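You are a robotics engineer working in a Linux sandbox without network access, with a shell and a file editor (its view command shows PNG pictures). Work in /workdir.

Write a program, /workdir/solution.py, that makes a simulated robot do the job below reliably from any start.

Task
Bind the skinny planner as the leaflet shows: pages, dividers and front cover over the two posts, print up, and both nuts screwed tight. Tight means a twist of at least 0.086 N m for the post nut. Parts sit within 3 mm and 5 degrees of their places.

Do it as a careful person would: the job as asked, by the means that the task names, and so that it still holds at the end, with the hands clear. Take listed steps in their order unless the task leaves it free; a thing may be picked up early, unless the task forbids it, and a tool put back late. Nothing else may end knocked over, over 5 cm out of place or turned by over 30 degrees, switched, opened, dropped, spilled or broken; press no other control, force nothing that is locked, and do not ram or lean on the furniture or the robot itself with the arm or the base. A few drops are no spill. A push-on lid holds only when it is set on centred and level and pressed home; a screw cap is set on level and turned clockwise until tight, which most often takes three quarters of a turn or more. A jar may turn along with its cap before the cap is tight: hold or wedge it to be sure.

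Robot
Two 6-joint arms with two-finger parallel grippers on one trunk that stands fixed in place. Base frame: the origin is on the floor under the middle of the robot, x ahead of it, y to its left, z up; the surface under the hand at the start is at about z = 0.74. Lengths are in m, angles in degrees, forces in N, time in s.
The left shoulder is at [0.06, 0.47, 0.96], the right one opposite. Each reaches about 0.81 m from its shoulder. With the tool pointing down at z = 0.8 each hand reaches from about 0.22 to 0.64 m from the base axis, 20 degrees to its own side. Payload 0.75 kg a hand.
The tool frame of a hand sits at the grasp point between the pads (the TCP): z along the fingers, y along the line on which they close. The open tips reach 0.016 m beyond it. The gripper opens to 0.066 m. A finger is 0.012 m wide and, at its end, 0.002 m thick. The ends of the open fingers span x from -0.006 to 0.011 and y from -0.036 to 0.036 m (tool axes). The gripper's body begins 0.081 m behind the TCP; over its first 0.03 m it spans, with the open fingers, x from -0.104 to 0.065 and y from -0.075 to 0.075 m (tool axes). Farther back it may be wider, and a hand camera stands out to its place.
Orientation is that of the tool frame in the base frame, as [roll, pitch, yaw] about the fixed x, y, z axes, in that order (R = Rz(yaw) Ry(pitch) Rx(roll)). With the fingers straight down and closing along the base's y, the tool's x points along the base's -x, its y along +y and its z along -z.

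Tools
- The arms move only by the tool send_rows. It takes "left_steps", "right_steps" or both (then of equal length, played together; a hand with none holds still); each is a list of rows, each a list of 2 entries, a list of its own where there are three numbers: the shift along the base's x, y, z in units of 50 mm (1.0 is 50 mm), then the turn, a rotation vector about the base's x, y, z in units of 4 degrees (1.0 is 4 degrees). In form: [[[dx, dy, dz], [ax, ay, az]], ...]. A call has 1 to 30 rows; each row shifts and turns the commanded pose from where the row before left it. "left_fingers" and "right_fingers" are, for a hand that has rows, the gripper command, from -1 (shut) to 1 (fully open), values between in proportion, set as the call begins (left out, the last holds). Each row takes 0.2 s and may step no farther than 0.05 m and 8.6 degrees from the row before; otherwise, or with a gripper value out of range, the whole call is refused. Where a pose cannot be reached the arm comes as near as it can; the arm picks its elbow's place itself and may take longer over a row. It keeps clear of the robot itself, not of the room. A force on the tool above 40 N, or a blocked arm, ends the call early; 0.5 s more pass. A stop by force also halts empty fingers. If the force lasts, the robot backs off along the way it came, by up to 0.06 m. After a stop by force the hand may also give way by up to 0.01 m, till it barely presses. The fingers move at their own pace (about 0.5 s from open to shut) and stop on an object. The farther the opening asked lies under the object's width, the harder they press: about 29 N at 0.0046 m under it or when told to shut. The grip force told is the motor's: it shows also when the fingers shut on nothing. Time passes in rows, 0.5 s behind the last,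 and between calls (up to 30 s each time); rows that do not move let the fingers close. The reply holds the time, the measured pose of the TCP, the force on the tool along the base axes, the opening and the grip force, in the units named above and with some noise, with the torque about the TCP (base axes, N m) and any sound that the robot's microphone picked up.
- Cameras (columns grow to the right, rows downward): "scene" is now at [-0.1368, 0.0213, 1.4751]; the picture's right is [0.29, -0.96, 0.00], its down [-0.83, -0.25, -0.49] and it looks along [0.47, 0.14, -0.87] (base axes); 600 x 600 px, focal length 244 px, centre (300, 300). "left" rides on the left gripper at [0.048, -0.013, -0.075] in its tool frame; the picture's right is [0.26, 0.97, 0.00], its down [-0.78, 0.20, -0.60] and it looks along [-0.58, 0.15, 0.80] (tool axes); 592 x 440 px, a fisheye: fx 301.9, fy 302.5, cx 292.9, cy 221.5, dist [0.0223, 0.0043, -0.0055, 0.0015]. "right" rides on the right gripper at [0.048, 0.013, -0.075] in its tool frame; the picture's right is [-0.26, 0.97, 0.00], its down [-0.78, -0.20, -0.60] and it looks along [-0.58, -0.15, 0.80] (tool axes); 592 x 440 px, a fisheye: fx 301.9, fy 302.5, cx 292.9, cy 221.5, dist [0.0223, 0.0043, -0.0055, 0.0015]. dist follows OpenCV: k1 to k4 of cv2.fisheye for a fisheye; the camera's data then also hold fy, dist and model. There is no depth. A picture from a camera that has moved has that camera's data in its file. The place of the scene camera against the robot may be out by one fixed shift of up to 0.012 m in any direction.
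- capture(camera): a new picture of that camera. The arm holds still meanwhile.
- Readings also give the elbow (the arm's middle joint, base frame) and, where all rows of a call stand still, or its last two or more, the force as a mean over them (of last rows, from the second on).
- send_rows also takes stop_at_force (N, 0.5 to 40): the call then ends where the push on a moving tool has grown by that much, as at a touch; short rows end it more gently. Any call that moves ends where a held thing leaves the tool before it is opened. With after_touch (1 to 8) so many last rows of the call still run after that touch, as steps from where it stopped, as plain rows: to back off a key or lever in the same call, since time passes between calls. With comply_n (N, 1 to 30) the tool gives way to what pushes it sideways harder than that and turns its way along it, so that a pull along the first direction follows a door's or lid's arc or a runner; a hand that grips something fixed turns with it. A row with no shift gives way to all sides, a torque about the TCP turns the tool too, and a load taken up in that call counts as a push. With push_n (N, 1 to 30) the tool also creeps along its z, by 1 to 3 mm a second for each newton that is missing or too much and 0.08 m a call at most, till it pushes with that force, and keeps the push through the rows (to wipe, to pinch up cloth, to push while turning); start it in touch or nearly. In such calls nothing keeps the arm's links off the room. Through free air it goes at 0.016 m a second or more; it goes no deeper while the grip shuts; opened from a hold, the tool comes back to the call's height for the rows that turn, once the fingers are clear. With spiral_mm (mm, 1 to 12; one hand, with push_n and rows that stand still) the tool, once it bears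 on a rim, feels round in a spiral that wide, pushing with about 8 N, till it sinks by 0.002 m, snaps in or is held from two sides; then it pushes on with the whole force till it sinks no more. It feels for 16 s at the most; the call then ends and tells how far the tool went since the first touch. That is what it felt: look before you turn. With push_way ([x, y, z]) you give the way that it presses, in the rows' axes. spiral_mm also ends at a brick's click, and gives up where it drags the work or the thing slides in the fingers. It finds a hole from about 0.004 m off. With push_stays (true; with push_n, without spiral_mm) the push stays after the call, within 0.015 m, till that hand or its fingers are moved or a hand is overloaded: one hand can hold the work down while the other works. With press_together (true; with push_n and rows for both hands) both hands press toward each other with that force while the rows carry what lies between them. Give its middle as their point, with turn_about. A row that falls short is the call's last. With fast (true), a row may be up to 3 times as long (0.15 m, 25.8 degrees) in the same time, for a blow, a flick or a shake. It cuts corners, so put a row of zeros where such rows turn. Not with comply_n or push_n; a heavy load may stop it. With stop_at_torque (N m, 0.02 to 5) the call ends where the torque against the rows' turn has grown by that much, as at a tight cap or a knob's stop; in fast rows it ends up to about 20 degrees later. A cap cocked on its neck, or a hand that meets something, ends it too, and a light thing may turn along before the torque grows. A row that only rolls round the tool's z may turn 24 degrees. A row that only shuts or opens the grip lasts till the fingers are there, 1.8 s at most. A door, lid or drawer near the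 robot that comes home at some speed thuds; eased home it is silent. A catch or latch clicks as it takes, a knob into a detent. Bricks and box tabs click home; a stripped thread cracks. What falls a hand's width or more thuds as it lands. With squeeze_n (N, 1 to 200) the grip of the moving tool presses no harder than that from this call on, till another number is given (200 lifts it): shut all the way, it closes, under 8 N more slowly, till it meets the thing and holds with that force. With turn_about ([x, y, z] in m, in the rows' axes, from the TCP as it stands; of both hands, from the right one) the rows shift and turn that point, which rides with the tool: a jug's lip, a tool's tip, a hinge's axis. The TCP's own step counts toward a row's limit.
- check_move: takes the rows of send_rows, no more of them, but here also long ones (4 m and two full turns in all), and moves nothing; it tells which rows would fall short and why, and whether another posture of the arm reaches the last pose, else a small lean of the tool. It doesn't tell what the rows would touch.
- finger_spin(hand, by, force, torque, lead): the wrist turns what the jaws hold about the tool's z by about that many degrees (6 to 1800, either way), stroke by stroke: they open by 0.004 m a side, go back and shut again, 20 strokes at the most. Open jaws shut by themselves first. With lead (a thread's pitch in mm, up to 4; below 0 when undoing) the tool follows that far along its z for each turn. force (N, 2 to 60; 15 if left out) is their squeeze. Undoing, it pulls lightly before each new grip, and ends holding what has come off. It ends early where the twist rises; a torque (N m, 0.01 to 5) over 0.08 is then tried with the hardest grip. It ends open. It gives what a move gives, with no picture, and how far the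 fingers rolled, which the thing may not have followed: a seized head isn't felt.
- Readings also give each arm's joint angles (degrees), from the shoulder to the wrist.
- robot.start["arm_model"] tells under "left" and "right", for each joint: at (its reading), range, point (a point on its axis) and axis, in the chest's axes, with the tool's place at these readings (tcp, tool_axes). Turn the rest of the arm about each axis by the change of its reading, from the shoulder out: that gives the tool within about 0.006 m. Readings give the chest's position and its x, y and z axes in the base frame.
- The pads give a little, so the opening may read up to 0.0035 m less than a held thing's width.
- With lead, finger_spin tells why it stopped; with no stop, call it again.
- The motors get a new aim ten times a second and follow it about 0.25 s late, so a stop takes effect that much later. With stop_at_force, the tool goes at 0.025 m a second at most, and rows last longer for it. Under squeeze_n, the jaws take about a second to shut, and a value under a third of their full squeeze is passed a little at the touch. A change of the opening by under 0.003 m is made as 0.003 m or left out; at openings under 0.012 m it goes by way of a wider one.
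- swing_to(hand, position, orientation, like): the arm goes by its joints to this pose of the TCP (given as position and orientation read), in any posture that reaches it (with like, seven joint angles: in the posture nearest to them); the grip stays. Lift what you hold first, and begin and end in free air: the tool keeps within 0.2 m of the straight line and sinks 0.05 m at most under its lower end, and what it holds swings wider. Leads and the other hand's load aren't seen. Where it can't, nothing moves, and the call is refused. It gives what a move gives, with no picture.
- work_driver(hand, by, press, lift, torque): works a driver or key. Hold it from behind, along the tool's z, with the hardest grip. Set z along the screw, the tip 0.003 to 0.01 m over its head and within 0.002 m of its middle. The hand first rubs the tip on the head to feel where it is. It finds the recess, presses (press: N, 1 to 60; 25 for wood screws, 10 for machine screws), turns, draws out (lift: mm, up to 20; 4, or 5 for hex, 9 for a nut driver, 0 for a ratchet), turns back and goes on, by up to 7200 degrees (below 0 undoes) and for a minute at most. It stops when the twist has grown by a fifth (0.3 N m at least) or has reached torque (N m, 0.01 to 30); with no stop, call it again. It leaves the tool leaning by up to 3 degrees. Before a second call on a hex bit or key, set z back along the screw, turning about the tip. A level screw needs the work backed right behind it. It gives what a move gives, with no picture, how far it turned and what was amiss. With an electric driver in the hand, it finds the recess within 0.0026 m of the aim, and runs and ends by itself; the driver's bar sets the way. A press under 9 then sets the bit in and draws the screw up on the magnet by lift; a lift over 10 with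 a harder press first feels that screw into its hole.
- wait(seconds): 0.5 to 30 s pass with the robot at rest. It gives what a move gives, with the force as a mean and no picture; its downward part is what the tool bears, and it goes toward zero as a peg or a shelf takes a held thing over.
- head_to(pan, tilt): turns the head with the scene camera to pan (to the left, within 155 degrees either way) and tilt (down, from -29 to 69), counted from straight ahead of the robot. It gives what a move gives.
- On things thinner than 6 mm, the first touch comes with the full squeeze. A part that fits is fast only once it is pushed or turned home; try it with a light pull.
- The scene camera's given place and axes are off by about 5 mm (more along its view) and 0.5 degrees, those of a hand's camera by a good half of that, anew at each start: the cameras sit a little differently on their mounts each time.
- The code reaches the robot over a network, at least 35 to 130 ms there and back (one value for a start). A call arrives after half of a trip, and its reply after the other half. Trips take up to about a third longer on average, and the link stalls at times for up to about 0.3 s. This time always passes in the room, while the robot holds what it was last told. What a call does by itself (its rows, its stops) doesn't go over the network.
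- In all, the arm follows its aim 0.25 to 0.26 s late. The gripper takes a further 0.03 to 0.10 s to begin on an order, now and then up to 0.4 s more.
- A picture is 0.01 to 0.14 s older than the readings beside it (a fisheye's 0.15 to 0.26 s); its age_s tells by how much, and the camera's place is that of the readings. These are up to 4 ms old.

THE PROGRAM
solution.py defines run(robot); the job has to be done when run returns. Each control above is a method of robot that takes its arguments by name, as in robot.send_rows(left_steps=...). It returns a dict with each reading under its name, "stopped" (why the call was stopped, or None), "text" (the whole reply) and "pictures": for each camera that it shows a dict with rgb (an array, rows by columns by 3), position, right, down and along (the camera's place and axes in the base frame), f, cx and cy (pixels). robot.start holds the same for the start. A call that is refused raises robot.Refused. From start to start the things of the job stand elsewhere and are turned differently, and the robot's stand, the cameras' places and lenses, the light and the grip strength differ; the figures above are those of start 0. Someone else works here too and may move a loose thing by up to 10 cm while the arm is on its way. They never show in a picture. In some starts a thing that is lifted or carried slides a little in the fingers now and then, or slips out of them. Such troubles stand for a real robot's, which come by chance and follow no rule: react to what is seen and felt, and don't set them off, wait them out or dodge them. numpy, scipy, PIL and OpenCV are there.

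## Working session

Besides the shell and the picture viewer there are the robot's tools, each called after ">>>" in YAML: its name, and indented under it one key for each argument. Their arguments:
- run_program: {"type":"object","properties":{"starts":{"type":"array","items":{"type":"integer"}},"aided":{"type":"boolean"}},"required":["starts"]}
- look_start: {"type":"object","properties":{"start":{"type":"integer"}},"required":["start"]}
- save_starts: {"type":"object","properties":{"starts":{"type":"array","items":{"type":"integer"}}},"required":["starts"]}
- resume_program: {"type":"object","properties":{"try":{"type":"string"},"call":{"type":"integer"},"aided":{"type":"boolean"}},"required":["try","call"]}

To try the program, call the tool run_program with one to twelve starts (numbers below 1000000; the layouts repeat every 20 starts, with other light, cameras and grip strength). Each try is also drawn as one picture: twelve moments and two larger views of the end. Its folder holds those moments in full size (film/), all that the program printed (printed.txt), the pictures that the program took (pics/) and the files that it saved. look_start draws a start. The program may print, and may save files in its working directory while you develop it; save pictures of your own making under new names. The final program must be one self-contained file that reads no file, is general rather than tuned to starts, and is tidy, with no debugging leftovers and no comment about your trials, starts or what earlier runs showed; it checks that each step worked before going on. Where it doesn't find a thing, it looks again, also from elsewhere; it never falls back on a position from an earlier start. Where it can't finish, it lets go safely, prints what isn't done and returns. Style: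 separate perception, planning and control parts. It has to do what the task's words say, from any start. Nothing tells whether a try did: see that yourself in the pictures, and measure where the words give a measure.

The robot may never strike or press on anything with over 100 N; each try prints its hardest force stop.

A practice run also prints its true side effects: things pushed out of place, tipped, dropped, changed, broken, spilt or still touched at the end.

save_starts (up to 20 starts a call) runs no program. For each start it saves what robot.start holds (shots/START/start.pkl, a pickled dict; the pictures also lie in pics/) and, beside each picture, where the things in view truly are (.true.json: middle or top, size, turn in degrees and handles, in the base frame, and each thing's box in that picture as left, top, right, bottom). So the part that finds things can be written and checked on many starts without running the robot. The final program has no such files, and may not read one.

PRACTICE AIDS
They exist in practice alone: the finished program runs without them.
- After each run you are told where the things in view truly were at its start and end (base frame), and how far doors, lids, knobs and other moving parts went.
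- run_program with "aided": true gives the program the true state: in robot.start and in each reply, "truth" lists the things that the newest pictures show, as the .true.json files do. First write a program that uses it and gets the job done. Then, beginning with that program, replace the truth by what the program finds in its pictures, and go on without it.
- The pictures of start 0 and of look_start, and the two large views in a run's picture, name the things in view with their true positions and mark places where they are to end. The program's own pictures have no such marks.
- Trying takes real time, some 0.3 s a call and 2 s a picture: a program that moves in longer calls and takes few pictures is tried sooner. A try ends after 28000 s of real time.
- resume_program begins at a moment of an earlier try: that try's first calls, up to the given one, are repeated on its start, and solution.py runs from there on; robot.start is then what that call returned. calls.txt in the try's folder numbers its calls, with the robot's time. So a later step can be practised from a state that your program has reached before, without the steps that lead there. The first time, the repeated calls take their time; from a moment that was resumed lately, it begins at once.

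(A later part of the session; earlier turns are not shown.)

View /workdir/m.png

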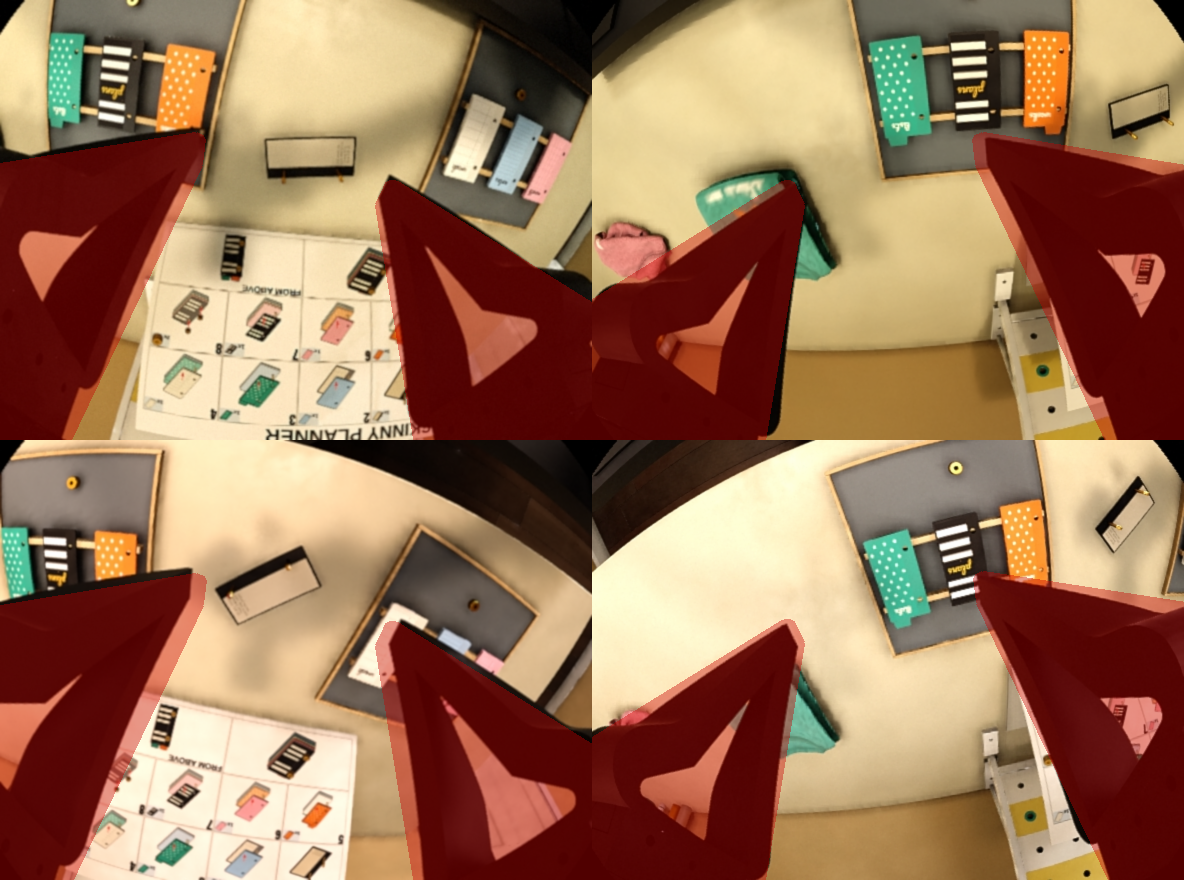

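```bash
cd /workdir && ls -la . src dev runs | head -120 && wc -l src/*
```

```text
.:
total 1392
drwxr-xr-x  9 agent agent    4096 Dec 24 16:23 .
drwxr-xr-x 22 root  root     4096 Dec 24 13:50 ..
drwxr-xr-x  2 agent agent    4096 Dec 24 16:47 dev
-rw-r--r--  1 agent agent   20294 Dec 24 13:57 layouts.txt
-rw-r--r--  1 agent agent 1278522 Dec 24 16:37 m.png
drwxr-xr-x  3 agent agent    4096 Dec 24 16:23 old
drwxr-xr-x  2 agent agent    4096 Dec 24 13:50 pics
drwxr-xr-x 25 agent agent    4096 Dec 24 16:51 runs
drwxr-xr-x 22 agent agent    4096 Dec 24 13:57 shots
-rw-r--r--  1 agent agent   80871 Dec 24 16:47 solution.py
drwxr-xr-x  2 agent agent    4096 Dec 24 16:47 src
drwxr-xr-x  3 agent agent    4096 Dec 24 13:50 start0

dev:
total 184
drwxr-xr-x 2 agent agent 4096 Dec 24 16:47 .
drwxr-xr-x 9 agent agent 4096 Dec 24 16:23 ..
-rw-r--r-- 1 agent agent  897 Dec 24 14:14 an1.py
-rw-r--r-- 1 agent agent  762 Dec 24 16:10 an10.py
-rw-r--r-- 1 agent agent 1749 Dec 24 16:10 an11.py
-rw-r--r-- 1 agent agent  657 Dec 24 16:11 an12.py
-rw-r--r-- 1 agent agent  717 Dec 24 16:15 an13.py
-rw-r--r-- 1 agent agent 1810 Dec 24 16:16 an14.py
-rw-r--r-- 1 agent agent 1422 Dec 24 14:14 an2.py
-rw-r--r-- 1 agent agent  610 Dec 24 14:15 an3.py
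-rw-r--r-- 1 agent agent 1288 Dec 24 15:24 an4.py
-rw-r--r-- 1 agent agent  656 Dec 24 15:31 an5.py
-rw-r--r-- 1 agent agent  527 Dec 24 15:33 an6.py
-rw-r--r-- 1 agent agent  927 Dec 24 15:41 an7.py
-rw-r--r-- 1 agent agent  987 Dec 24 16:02 an8.py
-rw-r--r-- 1 agent agent 1352 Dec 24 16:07 an9.py
-rw-r--r-- 1 agent agent 1899 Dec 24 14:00 base0.py
-rw-r--r-- 1 agent agent  270 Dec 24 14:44 build.py
-rw-r--r-- 1 agent agent 2804 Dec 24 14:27 finger.py
-rw-r--r-- 1 agent agent 3080 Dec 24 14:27 geom.py
-rw-r--r-- 1 agent agent 1237 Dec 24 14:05 kin0.py
-rw-r--r-- 1 agent agent 9462 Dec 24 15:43 lab.py
-rw-r--r-- 1 agent agent  657 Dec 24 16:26 lay.py
-rw-r--r-- 1 agent agent 2465 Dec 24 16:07 load.py
-rw-r--r-- 1 agent agent 1091 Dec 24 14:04 meas.py
-rw-r--r-- 1 agent agent  805 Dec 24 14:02 mont.py
-rw-r--r-- 1 agent agent  528 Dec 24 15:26 rec.py
-rw-r--r-- 1 agent agent  964 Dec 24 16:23 t_far.py
-rw-r--r-- 1 agent agent 1563 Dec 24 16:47 t_plan.py
-rw-r--r-- 1 agent agent 1162 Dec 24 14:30 t_scene.py
-rw-r--r-- 1 agent agent  910 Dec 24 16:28 t_tray.py
-rw-r--r-- 1 agent agent 4072 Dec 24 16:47 trace.py
-rw-r--r-- 1 agent agent 4358 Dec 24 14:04 vis0.py
-rw-r--r-- 1 agent agent 3144 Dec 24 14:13 vis1.py
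-rw-r--r-- 1 agent agent  697 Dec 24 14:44 x1.py
-rw-r--r-- 1 agent agent 1639 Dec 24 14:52 x2.py
-rw-r--r-- 1 agent agent 1884 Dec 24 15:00 x3.py
-rw-r--r-- 1 agent agent 2099 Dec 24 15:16 x4.py
-rw-r--r-- 1 agent agent 3325 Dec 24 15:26 x5.py
-rw-r--r-- 1 agent agent 2665 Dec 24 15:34 x6.py
-rw-r--r-- 1 agent agent 3111 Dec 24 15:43 x7.py
-rw-r--r-- 1 agent agent 2852 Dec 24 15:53 x8.py
-rw-r--r-- 1 agent agent 1145 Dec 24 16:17 x9.py

runs:
total 100
drwxr-xr-x 25 agent agent 4096 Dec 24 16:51 .
drwxr-xr-x  9 agent agent 4096 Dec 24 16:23 ..
drwxr-xr-x  3 agent agent 4096 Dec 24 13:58 002_start8
drwxr-xr-x  4 agent agent 4096 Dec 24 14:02 003_start0
drwxr-xr-x  4 agent agent 4096 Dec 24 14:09 004_start4
drwxr-xr-x  4 agent agent 4096 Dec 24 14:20 005_start4
drwxr-xr-x  4 agent agent 4096 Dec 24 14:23 006_start9
drwxr-xr-x  4 agent agent 4096 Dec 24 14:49 007_start9
drwxr-xr-x  4 agent agent 4096 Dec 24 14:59 008_start8
drwxr-xr-x  4 agent agent 4096 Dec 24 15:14 009_start8
drwxr-xr-x  4 agent agent 4096 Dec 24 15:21 010_start8
drwxr-xr-x  4 agent agent 4096 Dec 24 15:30 011_start8
drwxr-xr-x  4 agent agent 4096 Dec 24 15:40 012_start8
drwxr-xr-x  4 agent agent 4096 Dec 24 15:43 013_start8
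drwxr-xr-x  4 agent agent 4096 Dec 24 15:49 014_start28
drwxr-xr-x  4 agent agent 4096 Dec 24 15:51 014_start8
drwxr-xr-x  4 agent agent 4096 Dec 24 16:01 015_start28
drwxr-xr-x  4 agent agent 4096 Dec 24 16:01 015_start48
drwxr-xr-x  4 agent agent 4096 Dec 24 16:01 015_start68
drwxr-xr-x  4 agent agent 4096 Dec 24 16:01 015_start8
drwxr-xr-x  4 agent agent 4096 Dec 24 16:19 016_start0
drwxr-xr-x  4 agent agent 4096 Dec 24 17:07 017_start100
drwxr-xr-x  4 agent agent 4096 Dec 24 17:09 017_start103
drwxr-xr-x  4 agent agent 4096 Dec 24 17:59 017_start110
drwxr-xr-x  4 agent agent 4096 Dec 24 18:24 017_start117

src:
total 100
drwxr-xr-x 2 agent agent  4096 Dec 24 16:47 .
drwxr-xr-x 9 agent agent  4096 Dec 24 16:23 ..
-rw-r--r-- 1 agent agent  3022 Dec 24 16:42 a_head.py
-rw-r--r-- 1 agent agent  7520 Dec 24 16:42 b_edges.py
-rw-r--r-- 1 agent agent  6010 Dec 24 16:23 c_fit.py
-rw-r--r-- 1 agent agent  4931 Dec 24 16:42 d_find.py
-rw-r--r-- 1 agent agent  7108 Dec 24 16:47 e_sight.py
-rw-r--r-- 1 agent agent  8283 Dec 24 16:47 f_model.py
-rw-r--r-- 1 agent agent  9851 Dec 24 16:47 g_plan.py
-rw-r--r-- 1 agent agent  7796 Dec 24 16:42 h_arm.py
-rw-r--r-- 1 agent agent  5940 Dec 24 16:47 i_find.py
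-rw-r--r-- 1 agent agent 16324 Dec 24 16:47 j_task.py
  116 src/a_head.py
  171 src/b_edges.py
  127 src/c_fit.py
   96 src/d_find.py
  136 src/e_sight.py
  172 src/f_model.py
  219 src/g_plan.py
  169 src/h_arm.py
  121 src/i_find.py
  342 src/j_task.py
 1669 total
```

```bash
cd /workdir && cat src/a_head.py src/b_edges.py src/c_fit.py src/d_find.py
```

```text
"""Binds the skinny planner: six sheets over the two posts of the back cover, then two nuts.

Lengths are in metres and angles in radians unless a name or comment says otherwise.
A pose is a 4 x 4 matrix. A sheet's frame lies in the middle of its printed face, with x
towards its heading, y towards its holes and z out of the print.
"""
from dataclasses import dataclass, field
from functools import cached_property
from itertools import product

import cv2
import numpy as np
from scipy.optimize import linprog
from scipy.spatial.transform import Rotation

MM = 1e-3
DEG = np.pi / 180


# ======================================================================================
# Geometry
# ======================================================================================

def pose(rotation=np.eye(3), position=(0, 0, 0)):
    matrix = np.eye(4)
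    matrix[:3, :3] = rotation
    matrix[:3, 3] = position
    return matrix


def turn(vector):
    return Rotation.from_rotvec(vector).as_matrix()


def shift(x=0.0, y=0.0, z=0.0):
    return pose(position=(x, y, z))


def flat_pose(x, y, z, yaw):
    return pose(turn([0, 0, yaw]), (x, y, z))


def tipped(about_x=0.0, about_y=0.0):
    return pose(turn([about_x, about_y, 0]))


HALF_TURN = flat_pose(0, 0, 0, np.pi)


def at_height(matrix, z):
    return shift(z=z - matrix[2, 3]) @ matrix


def inverse(matrix):
    return pose(matrix[:3, :3].T, -matrix[:3, :3].T @ matrix[:3, 3])


def carry(matrix, points):
    return np.asarray(points) @ matrix[:3, :3].T + matrix[:3, 3]


def nudge(vector):
    """The pose for a small shift and turn, given as six numbers."""
    return pose(turn(vector[3:6]), vector[:3])


def as_vector(matrix):
    return np.r_[matrix[:3, 3], Rotation.from_matrix(matrix[:3, :3]).as_rotvec()]


def difference(to, start):
    """Shift and turn from one pose to another, in the axes that both are given in."""
    return as_vector(pose(to[:3, :3] @ start[:3, :3].T, to[:3, 3] - start[:3, 3]))


def nearest_rotation(matrix):
    u, _, vt = np.linalg.svd(matrix)
    return u @ vt


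def yaw_of(matrix):
    return np.arctan2(matrix[1, 0], matrix[0, 0])


def tilt_of(matrix):
    return np.arccos(np.clip(matrix[2, 2], -1, 1))


def levelled(matrix, z=None):
    return flat_pose(matrix[0, 3], matrix[1, 3], matrix[2, 3] if z is None else z, yaw_of(matrix))


def is_near(one, other, distance, angle=np.pi):
    step = difference(one, other)
    return np.linalg.norm(step[:3]) < distance and np.linalg.norm(step[3:]) <= angle


def apart(one, other):
    """The distance between two poses as seen from above."""
    return np.linalg.norm((one - other)[:2, 3])


def wrapped(angle):
    return (angle + np.pi) % (2 * np.pi) - np.pi


def unit(vectors):
    return vectors / np.maximum(np.linalg.norm(vectors, axis=-1, keepdims=True), 1e-12)


def jacobian(function, at, steps):
    value = function(at)
    columns = [(function(at + step) - value) / size for step, size in zip(np.diag(steps), steps)]
    return value, np.array(columns).T


# ======================================================================================
# The parts and the gripper
# ======================================================================================

# An edge is a row of numbers: a point on it, its direction, the way out of the area that it
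# bounds, whether that area is the brighter (1) or the darker side (-1), and the wall under it.
POINT, ALONG, OUTWARD, POLARITY, WALL = slice(0, 3), slice(3, 6), slice(6, 9), 9, 10


def line_edges(start, end, outward, polarity=0, wall=0.0, trim=1.5, pitch=1.5):
    """Edges along a line that is given in millimetres."""
    start, end = np.array(start, float), np.array(end, float)
    length = np.linalg.norm(end - start)
    along = (end - start) / length
    places = np.linspace(trim, length - trim, max(2, int((length - 2 * trim) / pitch) + 1))
    return np.array([[*(start + along * s) * MM, *along, *outward, polarity, wall] for s in places])


def outline_edges(corners, **options):
    """Edges round a flat polygon whose corners (millimetres) run counter-clockwise."""
    corners = np.c_[corners, np.zeros(len(corners))]
    return np.vstack([line_edges(a, b, np.cross(unit(b - a), [0, 0, 1]), **options)
                      for a, b in zip(corners, np.roll(corners, -1, 0))
                      if np.linalg.norm(b - a) > 4])


def circle_edges(x, y, radius, polarity=0, count=16, wall=0.0):
    """Edges round a flat circle that is given in millimetres."""
    return np.array([[(x + radius * np.cos(a)) * MM, (y + radius * np.sin(a)) * MM, 0,
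                      -np.sin(a), np.cos(a), 0, np.cos(a), np.sin(a), 0, polarity, wall]
                     for a in (np.arange(count) + 0.5) * 2 * np.pi / count])


def box(x0, x1, y0, y1):
    return [(x0, y0), (x1, y0), (x1, y1), (x0, y1)]


TABLE_Z, TRAY_FLOOR_Z, TRAY_RIM_Z, RAIL_Z, POST_TOP_Z = 0.740, 0.746, 0.750, 0.758, 0.775
POSTS = np.array([[-36.0, 18.4, 0], [36.0, 18.4, 0]]) * MM
HOLE_RADIUS = 3.2 * MM
SHEET = box(-58.5, 58.5, -28, 28)

BLACK, CREAM, WHITE = (22, 21, 23), (205, 190, 155), (215, 208, 190)
TRAY_COLOUR, TABLE_COLOUR = (62, 64, 66), (195, 180, 140)


@dataclass(eq=False)
class Part:
    """A part as seen from above: coloured patches to search for and edges to measure by."""
    name: str
    thickness: float
    patches: list
    edges: np.ndarray
    length: float = 117 * MM
    width: float = 56 * MM

    @property
    def colour(self):
        return self.patches[0][1]

    @cached_property
    def footprint(self):
        """A grid of points over the sheet and its tab."""
        outlines = [np.float32(patch) for patch, _ in self.patches]
        grid = [(x, y) for x in np.arange(-58.5, 70, 3) for y in np.linspace(-28, 28, 19)]
        inside = [p for p in grid if any(cv2.pointPolygonTest(o, p, False) >= 0 for o in outlines)]
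        return np.c_[inside, np.zeros(len(inside))] * MM

    def underside(self, place):
        """The corners of the part's lower face."""
        corners = box(-self.length / 2, self.length / 2, -self.width / 2, self.width / 2)
        return carry(place, np.c_[corners, [-self.thickness] * 4])


def rim_edges(thickness, polarity=0):
    return outline_edges(SHEET, polarity=polarity, wall=thickness, trim=4, pitch=2)


def hole_edges():
    return np.vstack([circle_edges(x, y, HOLE_RADIUS / MM, polarity=-1) for x, y, _ in POSTS / MM])


def page_block(name, colour):
    return Part(name, 5 * MM, [(SHEET, colour)], np.vstack([rim_edges(5 * MM), hole_edges()]))


def divider(name, colour, tab_y):
    tab = [(58.5, tab_y - 12), (69.5, tab_y - 10), (69.5, tab_y + 10), (58.5, tab_y + 12)]
    rim = rim_edges(3 * MM)
    rim = rim[(rim[:, 0] < 58 * MM) | (np.abs(rim[:, 1] - tab_y * MM) > 14 * MM)]
    dots = [circle_edges(-48.73 + 19.9 * (column + row % 2 / 2), 8.75 - 6.31 * row, 1.95, 1, 6)
            for row in range(6) for column in range(5 - row % 2)]
    return Part(name, 3 * MM, [(SHEET, colour), (tab, colour)], np.vstack([rim, hole_edges(), *dots]))


def printed_cover(name, patches, colour):
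    edges = [rim_edges(3 * MM, polarity=-1)] + [outline_edges(p, polarity=1) for p in patches]
    return Part(name, 3 * MM, [(SHEET, BLACK)] + [(p, colour) for p in patches], np.vstack(edges))


STRIPES = [(-47.07, -38.3), (-30.05, -21.27), (-12.89, -5.58), (22.31, 30.05), (38.3, 47.07)]
BACK_COVER = printed_cover("back cover", [box(-55.9, 55.9, -26.25, 12.25)], CREAM)
LEAFLET_ORDER = [
    page_block("note pages", (135, 165, 190)),
    divider("teal divider", (30, 135, 105), -13),
    page_block("week pages", WHITE),
    divider("orange divider", (200, 100, 25), 13),
    page_block("month pages", (205, 130, 145)),
    printed_cover("front cover", [box(*stripe, -26.25, 12.15) for stripe in STRIPES], WHITE),
]

NUT = Part("nut", 10 * MM, [], circle_edges(0, 0, 7.3, count=60, wall=10 * MM), 14.6 * MM, 14.6 * MM)
NUT_BORE = circle_edges(0, 0, 2.75, polarity=-1)
THREAD_PITCH, THREAD_TURNS = 0.7 * MM, 6

# A tray's frame is turned like the sheets in its slots. Its floor, rims and rails are boxes,
# given by their middle, length and width in millimetres and by the height of their top.
TRAY_EDGES = outline_edges(box(-136, 136, -126, 126), polarity=-1, trim=5, pitch=5)
TRAY_SLOTS = [shift(15 * MM, y * MM) for y in (-86, 0, 86)]
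TRAY_BOXES = ([(0, 0, 280, 260, TRAY_FLOOR_Z)]
              + [(x, 0, 4, 260, TRAY_RIM_Z) for x in (-138, 138)]
              + [(0, y, 280, 4, TRAY_RIM_Z) for y in (-128, 128)]
              + [(x, 0, 9, 234, RAIL_Z) for x in (-25, 55)])


def post_edges(post, eye):
    """The outline of a post's chamfered top as seen from `eye`, in a frame level with that top."""
    radius, top_radius, chamfer = 2.55, 1.6, 1.8
    away = (post - eye)[:2] / eye[2]
    bearing = np.arctan2(away[1], away[0])
    edges = []
    for angle in bearing + np.linspace(-80, 80, 13) * DEG:
        out = np.array([np.cos(angle), np.sin(angle), 0])
        shoulder_shows = radius - chamfer * (away @ out[:2]) > top_radius
        point = out * radius - [0, 0, chamfer] if shoulder_shows else out * top_radius
        edges.append([*(post + point * MM), -out[1], out[0], 0, *out, 0, 0])
    for angle in bearing + np.array([-90, 90]) * DEG:
        out = np.array([np.cos(angle), np.sin(angle), 0])
        edges += [[*(post + (out * radius - [0, 0, depth]) * MM), 0, 0, 1, *out, 0, 0]
                  for depth in np.linspace(chamfer, 7, 6)]
    return np.array(edges)


DOWN = pose(np.diag([-1.0, 1.0, -1.0]))
TIP_DEPTH = 16 * MM
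FULL_OPENING = 66 * MM
HAND_BODY = np.c_[box(-104, 65, -75, 75), [-81] * 4] * MM
# The outline of a finger's end, in millimetres in the tool frame, from its pad outwards.
FINGER_INNER = [(-15.75, 3.87, -24), (-1.57, 0, 16), (7.6, 0, 16)]
FINGER_OUTER = [(8.2, 2.19, 16), (12.3, 10.54, -4)]


def finger_corners(opening, side):
    return (np.array(FINGER_INNER + FINGER_OUTER) + [0, opening / MM / 2, 0]) * [1, side, 1]


def finger_ends(opening):
    """The corners of both fingers' ends, in the tool frame."""
    return np.vstack([finger_corners(opening, side)[1:4] for side in (1, -1)]) * MM


def finger_edges(opening):
    edges = []
    for side in (1, -1):
        up_inside, far, near, outside, up_outside = finger_corners(opening, side)
        edges += [line_edges(far, near, (0, -side, 0), -1, trim=1, pitch=0.7),
                  line_edges(far, up_inside, (-1, 0, 0), -1, trim=3),
                  line_edges(outside, up_outside, (1, 0, 0), -1, trim=2, pitch=1)]
    return np.vstack(edges)


# ======================================================================================
# Perception
# ======================================================================================

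class Picture:
    """An image with its lens and the camera's pose."""

    def __init__(self, data):
        self.image = cv2.GaussianBlur(np.asarray(data["rgb"], np.float32), (0, 0), 0.5)
        self.focal = np.array([data["f"], data.get("fy", data["f"])])
        self.centre = np.array([data["cx"], data["cy"]])
        self.fisheye = np.array(data["dist"]) if data.get("model") == "fisheye" else None
        axes = np.array([data["right"], data["down"], data["along"]]).T
        self.pose = pose(nearest_rotation(axes), data["position"])
        self.free = np.ones(self.image.shape[:2], np.uint8)

    def project(self, points):
        """The pixels of points that are given in the camera's own frame."""
        if self.fisheye is None:
            return points[..., :2] / np.maximum(points[..., 2:], 1e-6) * self.focal + self.centre
        radius = np.maximum(np.hypot(points[..., 0], points[..., 1]), 1e-12)
        angle = np.arctan2(radius, points[..., 2])
        bent = angle * np.polyval(np.r_[self.fisheye[::-1], 1], angle ** 2)
        return points[..., :2] * (bent / radius)[..., None] * self.focal + self.centre

    def sample(self, pixels, method=cv2.INTER_CUBIC):
        pixels = np.clip(pixels, -50, 2000).astype(np.float32)
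        return cv2.remap(self.image, pixels[..., 0], pixels[..., 1], method)

    def shows(self, pixels):
        """Which of these pixels lie in the picture and aren't hidden by the hand."""
        column, row = np.moveaxis(np.round(np.clip(pixels, -50, 2000)).astype(int), -1, 0)
        rows, columns = self.free.shape
        inside = (column > 2) & (row > 2) & (column < columns - 3) & (row < rows - 3)
        return inside & (self.free[row.clip(0, rows - 1), column.clip(0, columns - 1)] > 0)

    def pixels_of(self, points):
        return self.project(carry(inverse(self.pose), points))

    def hide(self, polygon):
        polygons = [np.round(polygon).astype(np.int32)]
        cv2.fillPoly(self.free, polygons, 0)
        cv2.polylines(self.free, polygons, True, 0, 7)


@dataclass
class Fit:
    """Where a set of edges lies, and which share of them the picture bears out."""
    place: np.ndarray
    in_camera: np.ndarray
    support: float
    information: np.ndarray


def edge_points(edges, in_camera):
    """The edges' points as the camera sees them: a wall that faces it ends at its foot."""
    points = edges[:, POINT].copy()
    eye = inverse(in_camera)[:3, 3]
    points[:, 2] -= edges[:, WALL] * (((eye - points) * edges[:, OUTWARD]).sum(1) > 0)
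    return points


def seek_edges(picture, points, edges, in_camera, reach):
    """Looks across each edge, within `reach` pixels, for the nearest clear step in colour."""
    def direction(vectors):
        return unit(picture.project(carry(in_camera, points + 0.1 * MM * vectors)) - pixels)

    pixels = picture.project(carry(in_camera, points))
    along = direction(edges[:, ALONG])
    across = along[:, ::-1] * [1, -1]
    across *= np.sign((direction(edges[:, OUTWARD]) * across).sum(1))[:, None]
    offsets = np.arange(-reach - 1.5, reach + 1.51, 0.25)
    line = pixels[:, None] + across[:, None] * offsets[None, :, None]
    profile = sum(picture.sample(line + side * along[:, None]) for side in (-0.8, 0, 0.8)) / 3
    fall = profile[:, :-8] - profile[:, 8:]
    offsets = offsets[4:-4]
    polarity = np.sign(fall.sum(2))
    strength = np.linalg.norm(fall, axis=2) * (polarity * edges[:, POLARITY, None] >= 0)
    rows = np.arange(len(edges))
    best = (strength * np.exp(-0.5 * (offsets / (0.8 * reach)) ** 2)).argmax(1)
    for _ in range(4):
        best = best.clip(2, len(offsets) - 3)
        best += np.stack([strength[rows, best + k] for k in (-1, 0, 1)]).argmax(0) - 1
    best = best.clip(2, len(offsets) - 3)
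    before, peak, after = (strength[rows, best + k] for k in (-2, 0, 2))
    fraction = np.clip(0.5 * (before - after) / np.minimum(before - 2 * peak + after, -1e-6), -1, 1)
    found = pixels + across * (offsets[best] + 0.5 * fraction)[:, None]
    visible = picture.shows(pixels)
    clear = visible & (peak > 10) & (peak >= before) & (peak >= after)
    return found, across, polarity[rows, best], clear, visible


def fit_edges(picture, edges, place, spread, reaches):
    """Moves `place` (by about `spread` at most) till the edges lie on those in the picture.

    A seventh unknown is how far bright areas bloom into dark ones.
    """
    guess = inverse(picture.pose) @ place
    prior = np.diag(np.r_[spread, 0.3] ** -2.0)
    state = np.zeros(7)
    for reach in reaches:
        in_camera = guess @ nudge(state)
        points = edge_points(edges, in_camera)
        found, across, polarity, clear, visible = seek_edges(picture, points, edges, in_camera, reach)
        if clear.sum() < 8:
            return Fit(place, guess, 0.0, np.zeros((6, 6)))

        def misses(x):
            pixels = picture.project(carry(guess @ nudge(x), points[clear]))
            return ((pixels - found[clear]) * across[clear]).sum(1) + x[6] * polarity[clear]

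        miss, slope = jacobian(misses, state, [1e-5] * 3 + [1e-4] * 3 + [1e-3])
        step = np.zeros(7)
        for scale in reach / np.array([1, 2, 3, 5, 6]):
            weight = 0.25 / scale ** 2 / (1 + ((miss + slope @ step) / scale) ** 2) ** 2
            normal = (slope.T * weight) @ slope
            step = -np.linalg.solve(normal + prior, (slope.T * weight) @ miss + prior @ state)
        state = state + step
    support = (np.abs(miss + slope @ step) < 0.7).sum() / max(visible.sum(), len(edges) / 2)
    return Fit(place @ nudge(state), guess @ nudge(state), support, normal[:6, :6])


def best_fit(picture, edges, places, spread, reaches):
    fits = [fit_edges(picture, edges, place, spread, reaches) for place in places]
    return max(fits, key=lambda fit: fit.support)


def hide_fingers(picture, mount, opening):
    """Marks the two wedges of a hand camera's picture that its fingers fill."""
    for side in (1, -1):
        wedge = picture.project(carry(inverse(mount), finger_corners(opening, side) * MM))
        wedge[0] += 900 * unit(wedge[0] - wedge[1])
        wedge[-1] += 900 * unit(wedge[-1] - wedge[-2])
        picture.hide(wedge)


def hide_part(picture, part, place):
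    """Marks what a part in the hand covers."""
    corners = part.underside(place)
    corners = np.vstack([corners, corners + part.thickness * place[:3, 2]])
    shares = np.linspace(0, 1, 8)[:, None, None]
    points = (corners + shares * (np.roll(corners, 1, 0) - corners)).reshape(-1, 3)
    picture.hide(cv2.convexHull(picture.pixels_of(points).astype(np.float32))[:, 0])


def fit_mount(picture, tool, opening):
    """The camera's pose in the tool frame, from where the fingers' ends appear; or None."""
    offsets = [np.zeros(3), *(2.2 * MM * np.vstack([np.eye(3), -np.eye(3)]))]
    fit = best_fit(picture, finger_edges(opening), [tool @ shift(*offset) for offset in offsets],
                   [2 * MM] * 3 + [1e-4] * 3, (9, 6, 4, 2))
    return inverse(fit.in_camera) if fit.support > 0.8 else None


def contrast_features(image):
    """Brightness and two hues as logarithms, so that exposure and colour cast only add to them."""
    red, green, blue = np.moveaxis(np.log(np.maximum(np.asarray(image, np.float32), 0) + 25), -1, 0)
    return np.stack([(red + green + blue) / 3, 2 * (red - green), 2 * (blue - green)], -1)


def top_view(picture, z, area, pitch):
    """The picture laid on a level plane; rows run along the base's x, columns along its y."""
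    x0, x1, y0, y1 = area
    x, y = np.meshgrid(np.arange(x0, x1, pitch), np.arange(y0, y1, pitch), indexing="ij")
    pixels = picture.pixels_of(np.stack([x, y, np.full_like(x, z)], -1))
    return picture.sample(pixels, cv2.INTER_LINEAR), picture.shows(pixels)


def drawn(part, yaw, pitch, ground, margin=10 * MM):
    """The part on a plain ground as a top view would show it, and the area that counts."""
    fine = 3
    reach = max(np.linalg.norm(patch, axis=1).max() for patch, _ in part.patches) * MM + margin
    half = int(reach / pitch) + 1
    size = (2 * half + 1) * fine
    image = np.full((size, size, 3), ground, np.float32)
    area = np.zeros((size, size), np.float32)
    for patch, colour in part.patches:
        corners = np.array(patch) * MM @ turn([0, 0, yaw])[:2, :2].T / pitch * fine + (size - 1) / 2
        polygon = [np.round(corners[:, ::-1]).astype(np.int32)]
        cv2.fillPoly(image, polygon, colour)
        cv2.fillPoly(area, polygon, 1)
        cv2.polylines(area, polygon, True, 1, int(2 * margin / pitch * fine))
    image, area = (cv2.resize(a, None, fx=1 / fine, fy=1 / fine, interpolation=cv2.INTER_AREA)
                   for a in (image, area))
    return contrast_features(cv2.GaussianBlur(image, (0, 0), 0.8)), area


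def peaks(scores, area, pitch, spacing, count):
    """The highest points of a top view's scores, as (row, column, x, y), best first."""
    scores = scores.astype(np.float32)
    for _ in range(count):
        row, column = np.unravel_index(scores.argmax(), scores.shape)
        yield row, column, area[0] + row * pitch, area[2] + column * pitch
        cv2.circle(scores, (int(column), int(row)), int(spacing / pitch), -9, -1)


def under(values, kernel):
    return cv2.filter2D(values, -1, kernel, borderType=cv2.BORDER_CONSTANT)


def search(picture, part, z, area, pitch, yaws, count):
    """The likeliest level poses of a part at about height z, best first."""
    image, shown = top_view(picture, z, area, pitch)
    shown = shown.astype(np.float32)
    view = contrast_features(cv2.GaussianBlur(image, (0, 0), 0.6)) * shown[..., None]
    energy = (view ** 2).sum(2)
    best, best_yaw = np.full(shown.shape, -1.0), np.zeros(shown.shape)
    for yaw in yaws:
        drawings = [drawn(part, yaw, pitch, ground) for ground in (TRAY_COLOUR, TABLE_COLOUR)]
        weight = drawings[0][1]
        seen = under(shown, weight) + 1e-3
        means = np.stack([under(view[..., k], weight) / seen for k in range(3)], -1)
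        spread = np.maximum(under(energy, weight) - seen * (means ** 2).sum(2), 0)
        for drawing, _ in drawings:
            drawing = drawing - np.average(drawing.reshape(-1, 3), 0, weight.ravel())
            kernel = drawing * weight[..., None]
            overlap = sum(under(view[..., k], kernel[..., k]) - means[..., k] * under(shown, kernel[..., k])
                          for k in range(3))
            own = (kernel * drawing).sum()
            likeness = overlap / np.sqrt(own * (spread + 0.1 * own))
            best_yaw[likeness > best] = yaw
            best = np.maximum(best, likeness)
    return [flat_pose(x, y, z, best_yaw[row, column])
            for row, column, x, y in peaks(best, area, pitch, part.width / 2, count)]
```

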